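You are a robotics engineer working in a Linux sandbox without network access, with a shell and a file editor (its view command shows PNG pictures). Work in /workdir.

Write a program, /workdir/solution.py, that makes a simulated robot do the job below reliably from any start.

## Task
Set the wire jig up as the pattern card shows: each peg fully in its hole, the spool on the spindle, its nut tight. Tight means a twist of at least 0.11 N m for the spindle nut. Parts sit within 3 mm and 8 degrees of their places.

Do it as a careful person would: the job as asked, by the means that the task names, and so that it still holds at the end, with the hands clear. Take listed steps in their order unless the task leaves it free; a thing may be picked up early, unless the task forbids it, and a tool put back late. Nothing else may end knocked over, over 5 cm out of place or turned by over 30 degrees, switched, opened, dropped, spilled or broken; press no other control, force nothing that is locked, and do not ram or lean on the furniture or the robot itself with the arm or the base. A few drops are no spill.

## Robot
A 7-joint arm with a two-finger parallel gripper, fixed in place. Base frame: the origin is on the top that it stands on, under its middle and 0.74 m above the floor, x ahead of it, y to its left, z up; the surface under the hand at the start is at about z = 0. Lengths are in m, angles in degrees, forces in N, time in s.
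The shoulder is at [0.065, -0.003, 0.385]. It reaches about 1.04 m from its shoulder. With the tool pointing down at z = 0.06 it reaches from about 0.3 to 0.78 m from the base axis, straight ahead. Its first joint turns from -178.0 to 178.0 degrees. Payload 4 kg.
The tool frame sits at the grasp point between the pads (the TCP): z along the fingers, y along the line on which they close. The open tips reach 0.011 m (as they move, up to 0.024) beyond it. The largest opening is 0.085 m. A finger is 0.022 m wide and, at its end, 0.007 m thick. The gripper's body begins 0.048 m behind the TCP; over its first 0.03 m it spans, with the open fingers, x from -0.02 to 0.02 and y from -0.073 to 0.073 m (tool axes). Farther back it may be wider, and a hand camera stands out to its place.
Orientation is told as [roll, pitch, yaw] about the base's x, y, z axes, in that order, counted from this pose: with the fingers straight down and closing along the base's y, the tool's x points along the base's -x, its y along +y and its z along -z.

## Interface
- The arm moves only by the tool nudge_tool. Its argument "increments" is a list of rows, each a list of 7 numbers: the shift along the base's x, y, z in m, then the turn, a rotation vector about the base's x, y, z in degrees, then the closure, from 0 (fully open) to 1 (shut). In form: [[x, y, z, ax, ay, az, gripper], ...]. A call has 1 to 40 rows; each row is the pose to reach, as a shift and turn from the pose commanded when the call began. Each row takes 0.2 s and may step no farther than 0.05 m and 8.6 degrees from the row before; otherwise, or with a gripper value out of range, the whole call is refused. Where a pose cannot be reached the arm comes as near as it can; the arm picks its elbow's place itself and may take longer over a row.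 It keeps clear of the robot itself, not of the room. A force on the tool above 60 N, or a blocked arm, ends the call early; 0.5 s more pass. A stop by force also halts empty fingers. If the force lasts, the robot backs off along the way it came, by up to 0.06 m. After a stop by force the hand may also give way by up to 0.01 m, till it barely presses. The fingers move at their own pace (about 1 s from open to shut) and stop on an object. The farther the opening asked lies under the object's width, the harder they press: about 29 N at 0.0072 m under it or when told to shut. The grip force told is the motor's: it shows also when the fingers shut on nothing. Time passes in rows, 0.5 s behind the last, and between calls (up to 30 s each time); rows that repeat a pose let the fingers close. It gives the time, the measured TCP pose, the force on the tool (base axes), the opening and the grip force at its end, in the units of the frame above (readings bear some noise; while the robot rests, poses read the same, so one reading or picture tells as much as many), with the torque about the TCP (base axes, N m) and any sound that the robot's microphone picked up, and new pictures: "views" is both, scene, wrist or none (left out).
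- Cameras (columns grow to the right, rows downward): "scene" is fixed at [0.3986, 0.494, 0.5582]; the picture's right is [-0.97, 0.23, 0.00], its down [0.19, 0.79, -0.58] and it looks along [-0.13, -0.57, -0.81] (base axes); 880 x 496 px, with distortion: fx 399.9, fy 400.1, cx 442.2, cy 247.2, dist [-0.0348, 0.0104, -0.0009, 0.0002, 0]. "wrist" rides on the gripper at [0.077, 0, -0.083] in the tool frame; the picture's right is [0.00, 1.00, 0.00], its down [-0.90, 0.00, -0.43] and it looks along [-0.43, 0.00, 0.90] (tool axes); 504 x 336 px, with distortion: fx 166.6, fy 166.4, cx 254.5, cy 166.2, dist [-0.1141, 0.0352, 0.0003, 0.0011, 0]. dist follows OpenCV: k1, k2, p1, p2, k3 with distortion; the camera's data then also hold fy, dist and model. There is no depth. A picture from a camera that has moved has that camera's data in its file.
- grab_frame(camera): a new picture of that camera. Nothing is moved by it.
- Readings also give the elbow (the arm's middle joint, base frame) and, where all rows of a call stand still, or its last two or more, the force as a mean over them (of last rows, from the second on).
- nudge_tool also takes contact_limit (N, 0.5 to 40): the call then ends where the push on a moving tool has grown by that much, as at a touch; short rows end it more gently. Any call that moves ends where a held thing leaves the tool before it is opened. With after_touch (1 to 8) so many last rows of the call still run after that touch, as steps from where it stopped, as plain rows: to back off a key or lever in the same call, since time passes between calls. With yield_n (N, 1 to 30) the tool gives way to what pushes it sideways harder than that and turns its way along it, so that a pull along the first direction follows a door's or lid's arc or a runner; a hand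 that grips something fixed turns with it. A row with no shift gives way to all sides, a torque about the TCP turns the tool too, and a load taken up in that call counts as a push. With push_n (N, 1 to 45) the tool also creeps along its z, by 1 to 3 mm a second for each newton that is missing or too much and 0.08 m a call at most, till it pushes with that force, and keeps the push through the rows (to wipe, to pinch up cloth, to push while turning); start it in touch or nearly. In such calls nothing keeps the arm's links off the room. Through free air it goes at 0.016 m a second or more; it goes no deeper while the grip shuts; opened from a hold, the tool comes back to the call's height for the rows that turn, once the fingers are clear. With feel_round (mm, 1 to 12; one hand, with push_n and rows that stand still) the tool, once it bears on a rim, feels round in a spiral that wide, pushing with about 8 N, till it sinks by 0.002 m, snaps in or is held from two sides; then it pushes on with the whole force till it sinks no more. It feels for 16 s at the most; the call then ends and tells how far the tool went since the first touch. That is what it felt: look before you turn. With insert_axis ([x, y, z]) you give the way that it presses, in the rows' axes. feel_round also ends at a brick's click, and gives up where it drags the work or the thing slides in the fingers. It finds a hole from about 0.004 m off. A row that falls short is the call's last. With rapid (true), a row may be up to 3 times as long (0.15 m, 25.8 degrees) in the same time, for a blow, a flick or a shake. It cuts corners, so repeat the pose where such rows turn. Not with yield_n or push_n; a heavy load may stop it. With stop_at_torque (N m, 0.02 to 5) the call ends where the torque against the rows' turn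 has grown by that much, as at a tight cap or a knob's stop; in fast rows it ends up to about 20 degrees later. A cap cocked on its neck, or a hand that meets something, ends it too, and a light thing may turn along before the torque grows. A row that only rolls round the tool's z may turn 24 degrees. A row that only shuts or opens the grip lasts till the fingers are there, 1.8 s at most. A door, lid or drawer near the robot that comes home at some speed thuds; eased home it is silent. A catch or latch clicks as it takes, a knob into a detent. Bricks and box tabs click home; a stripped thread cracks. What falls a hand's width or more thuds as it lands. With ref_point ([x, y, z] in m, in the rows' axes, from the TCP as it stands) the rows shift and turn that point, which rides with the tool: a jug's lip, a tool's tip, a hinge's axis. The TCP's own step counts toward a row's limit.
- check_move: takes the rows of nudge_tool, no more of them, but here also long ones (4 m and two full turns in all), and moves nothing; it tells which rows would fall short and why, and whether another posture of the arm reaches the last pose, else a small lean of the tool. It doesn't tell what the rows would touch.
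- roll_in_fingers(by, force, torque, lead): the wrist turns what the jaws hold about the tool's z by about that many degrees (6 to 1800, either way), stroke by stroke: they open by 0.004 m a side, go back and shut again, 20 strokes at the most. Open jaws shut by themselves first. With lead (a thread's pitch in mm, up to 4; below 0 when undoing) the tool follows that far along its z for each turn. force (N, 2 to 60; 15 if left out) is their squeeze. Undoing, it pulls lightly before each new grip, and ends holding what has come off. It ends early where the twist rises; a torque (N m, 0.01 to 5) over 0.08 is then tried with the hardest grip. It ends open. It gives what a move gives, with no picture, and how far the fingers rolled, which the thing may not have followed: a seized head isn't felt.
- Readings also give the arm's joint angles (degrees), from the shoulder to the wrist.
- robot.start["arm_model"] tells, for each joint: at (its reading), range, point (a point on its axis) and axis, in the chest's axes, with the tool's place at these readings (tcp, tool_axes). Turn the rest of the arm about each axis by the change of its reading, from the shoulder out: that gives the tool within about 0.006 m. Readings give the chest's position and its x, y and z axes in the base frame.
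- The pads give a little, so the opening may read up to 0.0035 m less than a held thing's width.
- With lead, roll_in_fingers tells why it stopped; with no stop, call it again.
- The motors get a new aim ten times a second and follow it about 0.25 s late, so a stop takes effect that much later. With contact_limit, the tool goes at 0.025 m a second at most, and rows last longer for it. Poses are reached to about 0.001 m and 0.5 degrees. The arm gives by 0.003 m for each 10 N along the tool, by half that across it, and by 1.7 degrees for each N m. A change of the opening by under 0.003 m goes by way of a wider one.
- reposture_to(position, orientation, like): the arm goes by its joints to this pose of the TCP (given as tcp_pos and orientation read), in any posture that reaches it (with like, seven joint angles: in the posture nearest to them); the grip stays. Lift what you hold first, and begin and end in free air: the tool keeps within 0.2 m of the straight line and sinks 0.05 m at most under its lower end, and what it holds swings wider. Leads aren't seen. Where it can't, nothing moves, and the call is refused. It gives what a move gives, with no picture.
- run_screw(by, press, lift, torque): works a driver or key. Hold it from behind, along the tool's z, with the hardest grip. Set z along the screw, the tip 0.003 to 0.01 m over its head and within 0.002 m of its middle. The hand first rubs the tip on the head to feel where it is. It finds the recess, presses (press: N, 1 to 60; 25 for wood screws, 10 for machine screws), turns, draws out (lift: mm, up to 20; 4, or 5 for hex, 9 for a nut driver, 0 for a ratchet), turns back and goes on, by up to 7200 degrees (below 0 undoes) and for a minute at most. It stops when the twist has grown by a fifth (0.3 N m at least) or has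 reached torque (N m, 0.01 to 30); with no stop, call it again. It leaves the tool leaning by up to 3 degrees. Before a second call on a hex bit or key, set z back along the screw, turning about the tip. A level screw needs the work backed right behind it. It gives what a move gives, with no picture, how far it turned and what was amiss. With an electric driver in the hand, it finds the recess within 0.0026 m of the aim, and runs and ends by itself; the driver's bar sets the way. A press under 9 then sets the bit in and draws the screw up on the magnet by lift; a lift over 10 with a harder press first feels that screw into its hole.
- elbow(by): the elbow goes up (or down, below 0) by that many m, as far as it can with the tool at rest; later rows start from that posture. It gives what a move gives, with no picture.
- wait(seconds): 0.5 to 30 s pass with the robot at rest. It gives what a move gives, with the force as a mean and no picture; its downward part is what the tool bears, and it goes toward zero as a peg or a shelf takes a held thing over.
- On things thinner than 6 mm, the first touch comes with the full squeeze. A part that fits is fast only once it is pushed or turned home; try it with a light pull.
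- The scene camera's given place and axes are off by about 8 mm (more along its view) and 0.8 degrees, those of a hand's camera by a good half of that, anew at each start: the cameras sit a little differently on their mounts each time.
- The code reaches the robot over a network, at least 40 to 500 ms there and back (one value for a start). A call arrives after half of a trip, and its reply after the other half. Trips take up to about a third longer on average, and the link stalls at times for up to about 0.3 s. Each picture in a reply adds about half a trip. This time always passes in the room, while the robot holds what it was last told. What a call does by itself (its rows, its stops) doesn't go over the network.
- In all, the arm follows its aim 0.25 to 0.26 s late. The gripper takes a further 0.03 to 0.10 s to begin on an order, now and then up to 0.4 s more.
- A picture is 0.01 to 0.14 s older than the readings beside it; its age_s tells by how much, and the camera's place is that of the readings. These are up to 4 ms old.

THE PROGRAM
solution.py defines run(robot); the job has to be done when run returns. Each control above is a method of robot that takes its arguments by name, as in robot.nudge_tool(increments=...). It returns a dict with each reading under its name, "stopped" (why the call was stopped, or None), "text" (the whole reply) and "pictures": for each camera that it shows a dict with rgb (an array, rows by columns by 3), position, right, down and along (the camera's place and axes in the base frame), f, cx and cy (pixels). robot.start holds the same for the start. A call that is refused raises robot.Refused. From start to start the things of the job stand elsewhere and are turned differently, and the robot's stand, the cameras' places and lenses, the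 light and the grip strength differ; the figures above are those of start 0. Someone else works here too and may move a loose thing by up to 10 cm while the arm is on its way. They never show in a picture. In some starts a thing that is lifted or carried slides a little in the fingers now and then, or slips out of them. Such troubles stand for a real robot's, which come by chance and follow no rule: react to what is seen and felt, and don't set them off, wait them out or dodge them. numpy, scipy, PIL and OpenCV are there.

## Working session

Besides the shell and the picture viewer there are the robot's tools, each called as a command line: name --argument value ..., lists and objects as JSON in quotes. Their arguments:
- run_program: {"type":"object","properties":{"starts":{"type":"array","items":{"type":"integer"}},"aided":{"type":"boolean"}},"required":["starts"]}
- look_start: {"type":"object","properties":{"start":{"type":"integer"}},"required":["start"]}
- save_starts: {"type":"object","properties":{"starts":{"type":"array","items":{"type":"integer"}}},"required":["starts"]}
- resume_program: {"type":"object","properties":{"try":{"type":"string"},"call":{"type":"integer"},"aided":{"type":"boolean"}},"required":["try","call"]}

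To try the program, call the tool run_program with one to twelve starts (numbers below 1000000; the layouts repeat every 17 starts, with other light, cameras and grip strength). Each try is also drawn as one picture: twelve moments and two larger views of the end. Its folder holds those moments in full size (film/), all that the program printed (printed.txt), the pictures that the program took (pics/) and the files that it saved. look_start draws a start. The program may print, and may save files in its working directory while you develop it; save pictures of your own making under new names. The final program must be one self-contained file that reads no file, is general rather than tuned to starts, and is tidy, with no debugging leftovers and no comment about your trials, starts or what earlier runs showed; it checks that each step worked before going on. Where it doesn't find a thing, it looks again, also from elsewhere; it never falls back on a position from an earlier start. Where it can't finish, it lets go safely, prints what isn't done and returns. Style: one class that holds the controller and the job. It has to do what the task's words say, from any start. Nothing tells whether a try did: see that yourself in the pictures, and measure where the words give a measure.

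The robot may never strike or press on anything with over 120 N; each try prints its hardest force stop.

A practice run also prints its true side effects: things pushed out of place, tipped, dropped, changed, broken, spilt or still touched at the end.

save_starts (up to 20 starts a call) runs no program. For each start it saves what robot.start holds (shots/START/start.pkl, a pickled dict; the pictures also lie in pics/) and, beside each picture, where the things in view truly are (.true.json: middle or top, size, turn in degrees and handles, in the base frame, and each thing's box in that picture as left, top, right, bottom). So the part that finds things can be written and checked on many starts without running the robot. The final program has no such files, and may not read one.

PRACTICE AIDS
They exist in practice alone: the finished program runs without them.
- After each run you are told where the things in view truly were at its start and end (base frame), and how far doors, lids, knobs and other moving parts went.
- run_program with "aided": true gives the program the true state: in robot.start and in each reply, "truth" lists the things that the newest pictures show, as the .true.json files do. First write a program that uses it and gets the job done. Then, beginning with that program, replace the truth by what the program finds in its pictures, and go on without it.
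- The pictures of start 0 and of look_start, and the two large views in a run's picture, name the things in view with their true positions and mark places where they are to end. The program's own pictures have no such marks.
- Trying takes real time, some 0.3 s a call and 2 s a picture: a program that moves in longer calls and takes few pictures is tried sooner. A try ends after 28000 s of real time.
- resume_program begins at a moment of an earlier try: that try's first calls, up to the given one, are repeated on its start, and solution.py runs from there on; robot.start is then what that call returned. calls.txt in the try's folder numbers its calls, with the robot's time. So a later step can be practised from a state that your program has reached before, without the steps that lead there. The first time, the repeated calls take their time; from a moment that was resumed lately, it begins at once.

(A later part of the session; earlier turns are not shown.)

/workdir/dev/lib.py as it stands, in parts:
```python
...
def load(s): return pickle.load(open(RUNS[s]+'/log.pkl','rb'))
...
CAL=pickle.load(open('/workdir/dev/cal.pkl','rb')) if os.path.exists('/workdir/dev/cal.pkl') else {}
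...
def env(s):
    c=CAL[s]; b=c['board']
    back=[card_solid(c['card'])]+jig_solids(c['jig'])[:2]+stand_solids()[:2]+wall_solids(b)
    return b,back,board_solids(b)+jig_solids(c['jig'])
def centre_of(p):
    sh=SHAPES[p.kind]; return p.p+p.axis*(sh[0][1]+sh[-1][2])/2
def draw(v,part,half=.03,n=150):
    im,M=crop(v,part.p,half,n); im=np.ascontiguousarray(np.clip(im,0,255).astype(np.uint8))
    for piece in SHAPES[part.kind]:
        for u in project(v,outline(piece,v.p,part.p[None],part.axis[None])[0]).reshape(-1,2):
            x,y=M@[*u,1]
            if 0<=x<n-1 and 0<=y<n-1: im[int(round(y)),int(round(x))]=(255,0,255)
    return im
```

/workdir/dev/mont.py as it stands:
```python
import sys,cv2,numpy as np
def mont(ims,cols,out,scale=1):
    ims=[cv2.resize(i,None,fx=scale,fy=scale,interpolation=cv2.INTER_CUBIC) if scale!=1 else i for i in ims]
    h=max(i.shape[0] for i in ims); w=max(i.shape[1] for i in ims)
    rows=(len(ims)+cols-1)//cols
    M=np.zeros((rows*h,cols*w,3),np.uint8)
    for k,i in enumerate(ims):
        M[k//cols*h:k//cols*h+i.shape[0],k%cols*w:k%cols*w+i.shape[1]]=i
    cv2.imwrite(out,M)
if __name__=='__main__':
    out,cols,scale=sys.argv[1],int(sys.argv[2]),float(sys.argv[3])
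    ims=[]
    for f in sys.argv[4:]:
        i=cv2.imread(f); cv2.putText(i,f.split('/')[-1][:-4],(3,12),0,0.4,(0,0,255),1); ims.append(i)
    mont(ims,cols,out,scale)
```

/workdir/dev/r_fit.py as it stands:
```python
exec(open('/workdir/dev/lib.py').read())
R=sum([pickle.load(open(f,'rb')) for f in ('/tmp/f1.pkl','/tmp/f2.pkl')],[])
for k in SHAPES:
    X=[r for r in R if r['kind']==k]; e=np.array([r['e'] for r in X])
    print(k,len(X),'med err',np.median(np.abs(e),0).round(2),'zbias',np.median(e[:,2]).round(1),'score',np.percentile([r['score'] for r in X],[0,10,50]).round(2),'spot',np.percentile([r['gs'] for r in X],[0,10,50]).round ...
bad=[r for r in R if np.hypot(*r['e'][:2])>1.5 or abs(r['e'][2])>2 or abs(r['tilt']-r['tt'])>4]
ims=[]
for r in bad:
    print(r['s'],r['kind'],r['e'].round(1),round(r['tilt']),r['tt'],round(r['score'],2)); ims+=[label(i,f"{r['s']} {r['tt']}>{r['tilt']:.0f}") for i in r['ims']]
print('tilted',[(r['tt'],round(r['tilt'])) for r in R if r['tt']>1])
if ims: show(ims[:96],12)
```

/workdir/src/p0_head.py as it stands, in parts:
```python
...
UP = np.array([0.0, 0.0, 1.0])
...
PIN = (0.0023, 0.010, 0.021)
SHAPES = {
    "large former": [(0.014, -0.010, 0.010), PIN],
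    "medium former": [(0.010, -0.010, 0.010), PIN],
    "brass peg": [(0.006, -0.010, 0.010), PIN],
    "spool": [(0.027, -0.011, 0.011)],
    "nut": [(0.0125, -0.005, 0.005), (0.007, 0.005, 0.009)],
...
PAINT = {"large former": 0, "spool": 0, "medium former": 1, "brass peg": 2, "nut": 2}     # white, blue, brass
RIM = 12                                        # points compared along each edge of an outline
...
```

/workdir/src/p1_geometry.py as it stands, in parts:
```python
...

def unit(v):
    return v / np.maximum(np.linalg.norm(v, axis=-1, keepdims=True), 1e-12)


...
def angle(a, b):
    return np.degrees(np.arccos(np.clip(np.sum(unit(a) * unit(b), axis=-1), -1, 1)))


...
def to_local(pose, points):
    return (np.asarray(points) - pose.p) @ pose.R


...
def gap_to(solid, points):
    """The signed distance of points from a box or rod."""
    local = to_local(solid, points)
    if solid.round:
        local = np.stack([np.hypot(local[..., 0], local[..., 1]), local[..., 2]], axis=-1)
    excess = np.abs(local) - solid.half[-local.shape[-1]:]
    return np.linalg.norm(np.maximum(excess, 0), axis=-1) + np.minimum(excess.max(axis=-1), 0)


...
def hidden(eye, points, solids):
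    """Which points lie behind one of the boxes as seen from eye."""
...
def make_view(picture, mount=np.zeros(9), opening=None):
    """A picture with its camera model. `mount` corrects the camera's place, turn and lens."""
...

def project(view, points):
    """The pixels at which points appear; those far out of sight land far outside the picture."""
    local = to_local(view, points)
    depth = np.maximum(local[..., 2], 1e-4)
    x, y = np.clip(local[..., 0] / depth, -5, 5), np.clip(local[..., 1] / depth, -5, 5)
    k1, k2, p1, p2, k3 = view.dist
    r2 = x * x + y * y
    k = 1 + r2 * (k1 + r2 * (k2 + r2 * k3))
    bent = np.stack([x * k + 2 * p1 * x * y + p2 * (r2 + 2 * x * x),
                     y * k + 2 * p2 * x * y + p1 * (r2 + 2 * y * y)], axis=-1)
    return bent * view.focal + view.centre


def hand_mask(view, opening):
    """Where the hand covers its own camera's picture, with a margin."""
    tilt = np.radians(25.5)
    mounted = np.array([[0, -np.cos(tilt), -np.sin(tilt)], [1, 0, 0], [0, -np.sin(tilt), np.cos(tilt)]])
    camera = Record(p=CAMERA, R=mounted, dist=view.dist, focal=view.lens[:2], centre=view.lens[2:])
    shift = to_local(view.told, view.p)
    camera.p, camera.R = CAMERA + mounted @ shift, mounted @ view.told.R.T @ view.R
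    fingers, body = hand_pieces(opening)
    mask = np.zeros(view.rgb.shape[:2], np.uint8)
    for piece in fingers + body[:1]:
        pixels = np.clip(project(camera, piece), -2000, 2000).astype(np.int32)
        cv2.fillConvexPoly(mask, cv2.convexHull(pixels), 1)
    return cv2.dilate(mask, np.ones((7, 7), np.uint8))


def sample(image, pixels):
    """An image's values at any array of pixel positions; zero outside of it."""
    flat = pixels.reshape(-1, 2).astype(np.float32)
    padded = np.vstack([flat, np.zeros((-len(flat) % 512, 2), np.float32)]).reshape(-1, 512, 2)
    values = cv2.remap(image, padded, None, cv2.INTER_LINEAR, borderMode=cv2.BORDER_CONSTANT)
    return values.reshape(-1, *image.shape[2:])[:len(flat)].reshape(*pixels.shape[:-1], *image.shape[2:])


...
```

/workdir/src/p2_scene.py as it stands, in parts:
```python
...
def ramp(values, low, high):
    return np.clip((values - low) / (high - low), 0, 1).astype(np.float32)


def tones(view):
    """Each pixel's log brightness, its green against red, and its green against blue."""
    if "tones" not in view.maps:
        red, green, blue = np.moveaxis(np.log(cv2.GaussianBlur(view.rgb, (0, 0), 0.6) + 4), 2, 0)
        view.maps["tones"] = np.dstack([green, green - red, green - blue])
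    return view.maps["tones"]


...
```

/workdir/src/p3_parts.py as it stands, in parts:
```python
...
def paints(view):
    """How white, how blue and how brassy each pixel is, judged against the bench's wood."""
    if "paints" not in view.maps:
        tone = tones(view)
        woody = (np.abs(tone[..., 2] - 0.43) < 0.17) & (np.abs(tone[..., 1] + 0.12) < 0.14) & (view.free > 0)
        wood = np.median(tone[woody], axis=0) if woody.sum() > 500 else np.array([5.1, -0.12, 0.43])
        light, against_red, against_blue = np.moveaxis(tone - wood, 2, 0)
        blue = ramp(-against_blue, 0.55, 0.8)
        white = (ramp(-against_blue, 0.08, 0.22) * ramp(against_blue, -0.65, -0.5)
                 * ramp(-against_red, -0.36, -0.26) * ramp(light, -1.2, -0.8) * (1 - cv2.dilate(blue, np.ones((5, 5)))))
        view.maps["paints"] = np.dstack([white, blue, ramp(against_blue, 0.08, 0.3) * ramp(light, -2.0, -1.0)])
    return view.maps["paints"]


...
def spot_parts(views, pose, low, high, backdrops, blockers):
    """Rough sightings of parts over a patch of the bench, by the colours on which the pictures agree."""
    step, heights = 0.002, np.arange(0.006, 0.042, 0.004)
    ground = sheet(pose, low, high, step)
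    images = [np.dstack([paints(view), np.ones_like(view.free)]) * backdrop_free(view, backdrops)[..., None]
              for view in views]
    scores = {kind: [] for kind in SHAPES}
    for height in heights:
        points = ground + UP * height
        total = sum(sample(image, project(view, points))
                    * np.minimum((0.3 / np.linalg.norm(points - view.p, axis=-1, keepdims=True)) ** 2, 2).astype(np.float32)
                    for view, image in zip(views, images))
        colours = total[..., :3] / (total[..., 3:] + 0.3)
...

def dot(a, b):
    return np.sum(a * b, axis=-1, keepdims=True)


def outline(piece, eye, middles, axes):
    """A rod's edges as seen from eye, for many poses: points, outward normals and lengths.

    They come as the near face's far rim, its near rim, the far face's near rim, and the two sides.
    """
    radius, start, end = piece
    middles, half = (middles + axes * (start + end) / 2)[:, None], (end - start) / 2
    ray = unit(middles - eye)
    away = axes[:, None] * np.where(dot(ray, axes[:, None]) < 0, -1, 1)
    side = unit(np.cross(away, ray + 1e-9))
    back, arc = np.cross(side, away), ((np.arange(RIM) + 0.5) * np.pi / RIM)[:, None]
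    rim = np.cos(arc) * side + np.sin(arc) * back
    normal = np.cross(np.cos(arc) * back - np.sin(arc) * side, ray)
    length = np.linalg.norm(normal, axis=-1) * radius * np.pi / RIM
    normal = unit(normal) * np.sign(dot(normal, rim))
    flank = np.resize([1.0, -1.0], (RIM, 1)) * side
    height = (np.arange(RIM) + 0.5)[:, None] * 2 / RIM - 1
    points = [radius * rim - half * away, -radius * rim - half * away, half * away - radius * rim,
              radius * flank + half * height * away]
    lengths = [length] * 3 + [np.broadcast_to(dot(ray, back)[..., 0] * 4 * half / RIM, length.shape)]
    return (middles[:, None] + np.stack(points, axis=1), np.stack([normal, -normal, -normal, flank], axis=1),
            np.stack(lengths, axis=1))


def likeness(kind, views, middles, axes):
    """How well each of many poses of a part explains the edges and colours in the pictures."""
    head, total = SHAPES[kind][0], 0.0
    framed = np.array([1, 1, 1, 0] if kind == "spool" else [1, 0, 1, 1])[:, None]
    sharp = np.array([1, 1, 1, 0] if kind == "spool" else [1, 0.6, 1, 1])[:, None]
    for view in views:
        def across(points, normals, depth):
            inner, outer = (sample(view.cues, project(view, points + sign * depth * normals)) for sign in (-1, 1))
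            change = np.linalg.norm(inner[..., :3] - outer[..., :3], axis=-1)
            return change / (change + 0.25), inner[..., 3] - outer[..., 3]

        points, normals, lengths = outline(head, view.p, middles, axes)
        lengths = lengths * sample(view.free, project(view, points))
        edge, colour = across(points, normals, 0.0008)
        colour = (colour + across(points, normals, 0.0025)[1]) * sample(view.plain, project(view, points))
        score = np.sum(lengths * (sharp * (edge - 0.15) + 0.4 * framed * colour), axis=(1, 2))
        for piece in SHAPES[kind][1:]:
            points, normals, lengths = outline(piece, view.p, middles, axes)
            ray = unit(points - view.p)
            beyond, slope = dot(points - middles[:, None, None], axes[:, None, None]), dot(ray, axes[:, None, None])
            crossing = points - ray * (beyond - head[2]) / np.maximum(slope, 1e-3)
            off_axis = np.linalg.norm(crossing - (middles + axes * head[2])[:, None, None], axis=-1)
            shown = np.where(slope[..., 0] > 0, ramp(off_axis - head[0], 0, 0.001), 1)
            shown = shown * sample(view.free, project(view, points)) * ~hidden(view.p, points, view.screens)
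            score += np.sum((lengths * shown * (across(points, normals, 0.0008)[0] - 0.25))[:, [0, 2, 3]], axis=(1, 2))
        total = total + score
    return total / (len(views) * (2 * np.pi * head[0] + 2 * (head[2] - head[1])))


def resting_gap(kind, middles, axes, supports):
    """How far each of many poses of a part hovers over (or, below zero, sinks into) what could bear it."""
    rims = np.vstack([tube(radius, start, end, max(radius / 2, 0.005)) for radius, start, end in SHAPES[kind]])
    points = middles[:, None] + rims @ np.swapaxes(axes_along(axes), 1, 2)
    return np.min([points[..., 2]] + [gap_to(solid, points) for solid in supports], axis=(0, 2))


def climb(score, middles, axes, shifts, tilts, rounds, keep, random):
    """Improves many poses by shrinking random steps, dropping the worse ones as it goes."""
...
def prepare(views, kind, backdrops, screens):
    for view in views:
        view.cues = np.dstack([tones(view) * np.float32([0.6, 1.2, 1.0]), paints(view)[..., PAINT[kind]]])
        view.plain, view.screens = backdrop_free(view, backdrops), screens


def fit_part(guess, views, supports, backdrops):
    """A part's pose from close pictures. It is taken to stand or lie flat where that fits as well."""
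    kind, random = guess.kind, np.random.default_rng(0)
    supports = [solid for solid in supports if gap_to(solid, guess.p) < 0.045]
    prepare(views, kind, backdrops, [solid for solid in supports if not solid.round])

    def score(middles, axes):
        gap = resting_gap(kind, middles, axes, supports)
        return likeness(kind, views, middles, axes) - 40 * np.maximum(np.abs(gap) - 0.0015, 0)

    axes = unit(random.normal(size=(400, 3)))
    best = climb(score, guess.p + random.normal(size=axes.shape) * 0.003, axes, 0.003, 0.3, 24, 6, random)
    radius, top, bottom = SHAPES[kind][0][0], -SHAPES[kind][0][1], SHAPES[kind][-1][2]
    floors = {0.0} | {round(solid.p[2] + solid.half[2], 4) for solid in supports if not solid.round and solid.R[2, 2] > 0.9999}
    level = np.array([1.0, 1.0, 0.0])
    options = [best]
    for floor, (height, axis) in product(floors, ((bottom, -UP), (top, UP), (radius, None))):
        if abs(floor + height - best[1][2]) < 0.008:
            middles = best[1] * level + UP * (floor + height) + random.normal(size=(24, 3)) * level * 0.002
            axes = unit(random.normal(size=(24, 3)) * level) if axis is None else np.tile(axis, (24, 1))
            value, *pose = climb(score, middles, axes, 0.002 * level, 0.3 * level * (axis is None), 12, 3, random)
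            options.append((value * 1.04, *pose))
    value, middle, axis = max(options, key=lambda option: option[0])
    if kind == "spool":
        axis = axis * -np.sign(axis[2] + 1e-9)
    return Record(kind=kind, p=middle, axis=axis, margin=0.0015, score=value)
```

View /tmp/m.png

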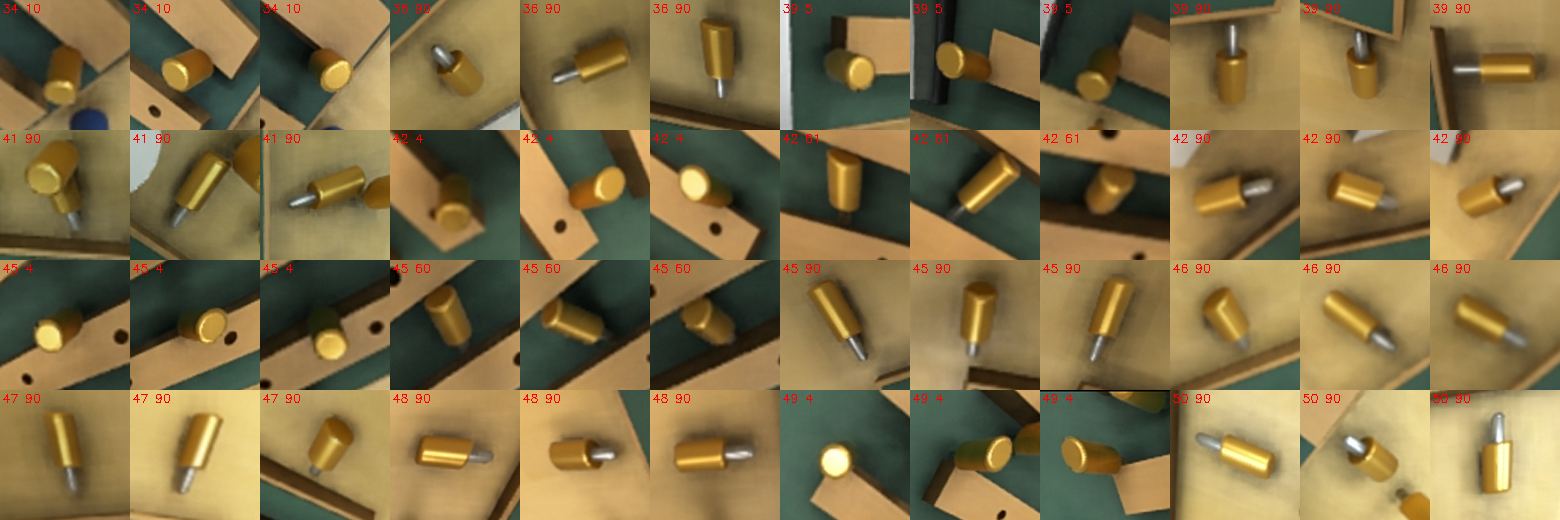

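```bash
cd /workdir && python - <<'E'
import re
s=open('src/p3_parts.py').read()
a=s.index('def likeness('); b=s.index('def resting_gap')
s=s[:a]+'''def likeness(kind, views, middles, axes):
    """How well each of many poses of a part explains the edges and colours in the pictures."""
    head, total = SHAPES[kind][0], 0.0
    framed = np.float32([1, 1, 1, 0] if kind == "spool" else [1, 0, 1, 1])[:, None]
    sharp = np.float32([1, 1, 1, 0] if kind == "spool" else [1, 0.6, 1, 1])[:, None]
    middles, axes = np.float32(middles), np.float32(axes)
    for view in views:
        def edges(piece):
            points, normals, lengths = outline(piece, np.float32(view.p), middles, axes)
            pixels = project(view, points)
            outward = project(view, points + 0.0008 * normals) - pixels
            step = sample(view.cues, pixels - outward) - sample(view.cues, pixels + outward)
            change = np.sqrt(dot(step[..., :3], step[..., :3]))[..., 0]
            return points, pixels, outward, lengths * sample(view.free, pixels), change / (change + 0.25), step[..., 3]

        _, pixels, outward, lengths, edge, colour = edges(head)
        colour += sample(view.paint, pixels - 3 * outward) - sample(view.paint, pixels + 3 * outward)
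        score = np.sum(lengths * (sharp * (edge - 0.15) + 0.4 * framed * colour * sample(view.plain, pixels)), axis=(1, 2))
        for piece in SHAPES[kind][1:]:
            points, pixels, outward, lengths, edge, _ = edges(piece)
            ray = unit(points - np.float32(view.p))
            beyond, slope = dot(points - middles[:, None, None], axes[:, None, None]), dot(ray, axes[:, None, None])
            crossing = points - ray * (beyond - head[2]) / np.maximum(slope, 1e-3) - (middles + axes * head[2])[:, None, None]
            shown = np.where(slope > 0, ramp(np.sqrt(dot(crossing, crossing)) - head[0], 0, 0.001), 1)[..., 0]
            shown *= ~hidden(view.p, middles + axes * (piece[1] + piece[2]) / 2, view.screens)[:, None, None]
            if piece is PIN:
                lit = ramp(axes[:, 2], -0.4, -0.1)[:, None, None]
                edge -= 0.6 * lit * (1 - sample(view.steel, pixels - 2 * outward))
            score += np.sum((lengths * shown * (edge - 0.2))[:, [0, 2, 3]], axis=(1, 2))
        total = total + score
    return total / (len(views) * (2 * np.pi * head[0] + 2 * (head[2] - head[1])))


'''+s[b:]
s=s.replace('''def dot(a, b):
    return np.sum(a * b, axis=-1, keepdims=True)


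''','')
s=s.replace('''((np.arange(RIM) + 0.5) * np.pi / RIM)[:, None]''','''np.float32((np.arange(RIM) + 0.5) * np.pi / RIM)[:, None]''')
s=s.replace('''np.where(dot(ray, axes[:, None]) < 0, -1, 1)''','''np.sign(dot(ray, axes[:, None]) + 1e-12)''')
s=s.replace('''np.resize([1.0, -1.0], (RIM, 1))''','''np.resize(np.float32([1, -1]), (RIM, 1))''')
s=s.replace('''(np.arange(RIM) + 0.5)[:, None] * 2 / RIM - 1''','''arc * 2 / np.pi - 1''')
s=s.replace('''length = np.linalg.norm(normal, axis=-1) * radius''','''length = np.sqrt(dot(normal, normal))[..., 0] * radius''')
s=s.replace('''        view.maps["paints"] = np.dstack([white, blue, ramp(against_blue, 0.08, 0.3) * ramp(light, -2.0, -1.0)])
''','''        view.maps["paints"] = np.dstack([white, blue, ramp(against_blue, 0.08, 0.3) * ramp(light, -2.0, -1.0), steel])
''').replace('''        white = (ramp(-against_blue, 0.08, 0.22) * ramp(against_blue, -0.65, -0.5)
                 * ramp(-against_red, -0.36, -0.26) * ramp(light, -1.2, -0.8) * (1 - cv2.dilate(blue, np.ones((5, 5)))))
''','''        steel = ramp(-against_blue, 0.08, 0.22) * ramp(-against_red, -0.36, -0.26) * (1 - blue)
        white = (steel * ramp(against_blue, -0.65, -0.5) * ramp(light, -1.2, -0.8)
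                 * (1 - cv2.dilate(blue, np.ones((5, 5)))))
''').replace("How white, how blue and how brassy each pixel is","How white, blue, brassy and steely each pixel is").replace("np.dstack([paints(view), np.ones_like(view.free)])","np.dstack([paints(view)[..., :3], np.ones_like(view.free)])")
s=s.replace('''        view.cues = np.dstack([tones(view) * np.float32([0.6, 1.2, 1.0]), paints(view)[..., PAINT[kind]]])
''','''        view.paint, view.steel = paints(view)[..., PAINT[kind]].copy(), paints(view)[..., 3].copy()
        view.cues = np.dstack([tones(view) * np.float32([0.6, 1.2, 1.0]), view.paint])
''')
s=s.replace('''    options = [best]
''','''    options = [best, climb(score, np.tile(best[1], (12, 1)), np.tile(-best[2], (12, 1)), 0.001, 0.1, 8, 3, random)]
''').replace("options.append((value * 1.04, *pose))","options.append((value * 1.08, *pose))")
open('src/p3_parts.py','w').write(s)
s=open('src/p1_geometry.py').read()
s=s.replace('''def unit(v):
    return v / np.maximum(np.linalg.norm(v, axis=-1, keepdims=True), 1e-12)
''','''def dot(a, b):
    return np.einsum("...i,...i->...", a, b)[..., None]


def unit(v):
    return v / np.maximum(np.sqrt(dot(v, v)), 1e-12)
''')
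a=s.index('def project('); b=s.index('def hand_mask')
s=s[:a]+'''def project(view, points):
    """The pixels at which points appear; those far out of sight land far outside the picture."""
    p, R = view.p.astype(points.dtype), view.R.astype(points.dtype)
    x, y, depth = R.T @ (points.reshape(-1, 3) - p).T
    x, y = (np.clip(across / np.maximum(depth, 1e-4), -5, 5) for across in (x, y))
    k1, k2, p1, p2, k3, fx, fy, cx, cy = np.r_[view.dist, view.focal, view.centre].tolist()
    r2 = x * x + y * y
    k = 1 + r2 * (k1 + r2 * (k2 + r2 * k3)) + 2 * (p1 * y + p2 * x)
    return np.stack([(x * k + p2 * r2) * fx + cx, (y * k + p1 * r2) * fy + cy], axis=-1).reshape(*points.shape[:-1], 2)


'''+s[b:]
s=s.replace('''    local = to_local(solid, points)
    if solid.round:
        local = np.stack([np.hypot(local[..., 0], local[..., 1]), local[..., 2]], axis=-1)
    excess = np.abs(local) - solid.half[-local.shape[-1]:]
    return np.linalg.norm(np.maximum(excess, 0), axis=-1) + np.minimum(excess.max(axis=-1), 0)
''','''    local = solid.R.T @ (points.reshape(-1, 3) - solid.p).T
    if solid.round:
        local = np.stack([np.sqrt(local[0] ** 2 + local[1] ** 2), local[2]])
    excess = np.abs(local) - solid.half[-len(local):, None]
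    gap = np.sqrt(np.sum(np.maximum(excess, 0) ** 2, axis=0)) + np.minimum(excess.max(axis=0), 0)
    return gap.reshape(points.shape[:-1])
''')
open('src/p1_geometry.py','w').write(s)
E
cat > dev/t_fit.py <<'E'
exec(open('/workdir/dev/lib.py').read())
R=[]; S=pickle.load(open('/workdir/dev/sets.pkl','rb'))
k=int(sys.argv[1]); sel=eval('lambda x:'+(sys.argv[2] if len(sys.argv)>2 else 'True'))
S=[x for x in S if sel(x)][k::2]
for x in S:
    s,t,g=x['s'],x['t'],x['g']; b,back,sup=env(s); c=np.array(t['centre'])
    V=[make_view(p,CAL[s]['mount'],w) for p,w in x['pics']]; t1=time.time()
    p=fit_part(g,V,sup,back); e=(centre_of(p)-c)*1000; tilt=angle(p.axis,-UP)
    R.append(dict(s=s,kind=p.kind,e=e,tilt=tilt,tt=t['tilt'],score=p.score,gs=g.score,ims=[draw(v,p) for v in V],t=(0,time.time()-t1),part=p))
pickle.dump(R,open('/tmp/f%d.pkl'%(k+1),'wb'))
E
cat > dev/fit.sh <<'E'
export OMP_NUM_THREADS=1 OPENBLAS_NUM_THREADS=1
python dev/t_fit.py 0 "${1:-True}" & python dev/t_fit.py 1 "${1:-True}"; wait; python dev/r_fit.py
E
time bash dev/fit.sh
```

```text
large former 36 med err [0.47 0.39 0.5 ] zbias -0.5 score [0.79 0.83 0.92] spot [0.68 0.81 0.86] [0.    2.531]
medium former 36 med err [0.51 0.4  0.5 ] zbias -0.5 score [0.7  0.77 0.85] spot [0.75 0.82 0.86] [0.    2.298]
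brass peg 90 med err [0.39 0.38 0.5 ] zbias -0.5 score [0.74 0.84 0.93] spot [0.58 0.67 0.76] [0.    2.541]
spool 17 med err [0.43 0.45 0.  ] zbias 0.0 score [1.03 1.08 1.18] spot [0.7  0.77 0.84] [0.    1.229]
nut 17 med err [0.45 0.36 0.  ] zbias 0.0 score [0.92 1.01 1.09] spot [0.63 0.7  0.8 ] [0.    2.412]
36 brass peg [-0.1 -1.7 -0.6] 93 90 1.04
37 large former [ 1.5 -0.4 -0.5] 180 180 1.03
39 large former [-1.6 -0.1 -0.5] 39 40 1.0
47 brass peg [ 0.4 -0.4 -2.6] 1 0 0.95
48 medium former [ 0.1  0.1 -2.2] 0 0 0.71
49 brass peg [-0.2 -2.1 -0.5] 4 4 0.81
37 medium former [ 1.6 -0.1 -1.9] 2 0 0.82
40 large former [ 1.2 -1.2 -0.5] 0 0 0.82
41 medium former [ 0.8  1.4 -0.3] 3 5 0.98
44 nut [ 1.7 -0.4 -0. ] 0 0 1.09
47 brass peg [-0.4 -1.6 -0.5] 0 0 0.87
48 medium former [ 0.2 -0.2 -3.2] 1 0 0.7
48 brass peg [ 0.2  0.2 -2.1] 1 0 0.89
tilted [(180, 180), (10, 9), (180, 180), (90, 93), (103, 102), (180, 180), (40, 39), (90, 90), (4, 6), (61, 64), (180, 180), (90, 90), (180, 180), (180, 180), (60, 58), (90, 90), (90, 90), (90, 90), (8, 5), (10, 9), (90, 90), (19, 17), (180, 180), (4, 4), (90, 90), (34, 34), (5, 4), (90, 90), (5, 3), (90, 90), (4, 4), (90, 90), (49, 49), (90, 90), (180, 180), (90, 90), (20, 18)]
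real	3m56.813s
user	7m42.382s
sys	0m1.335s
```

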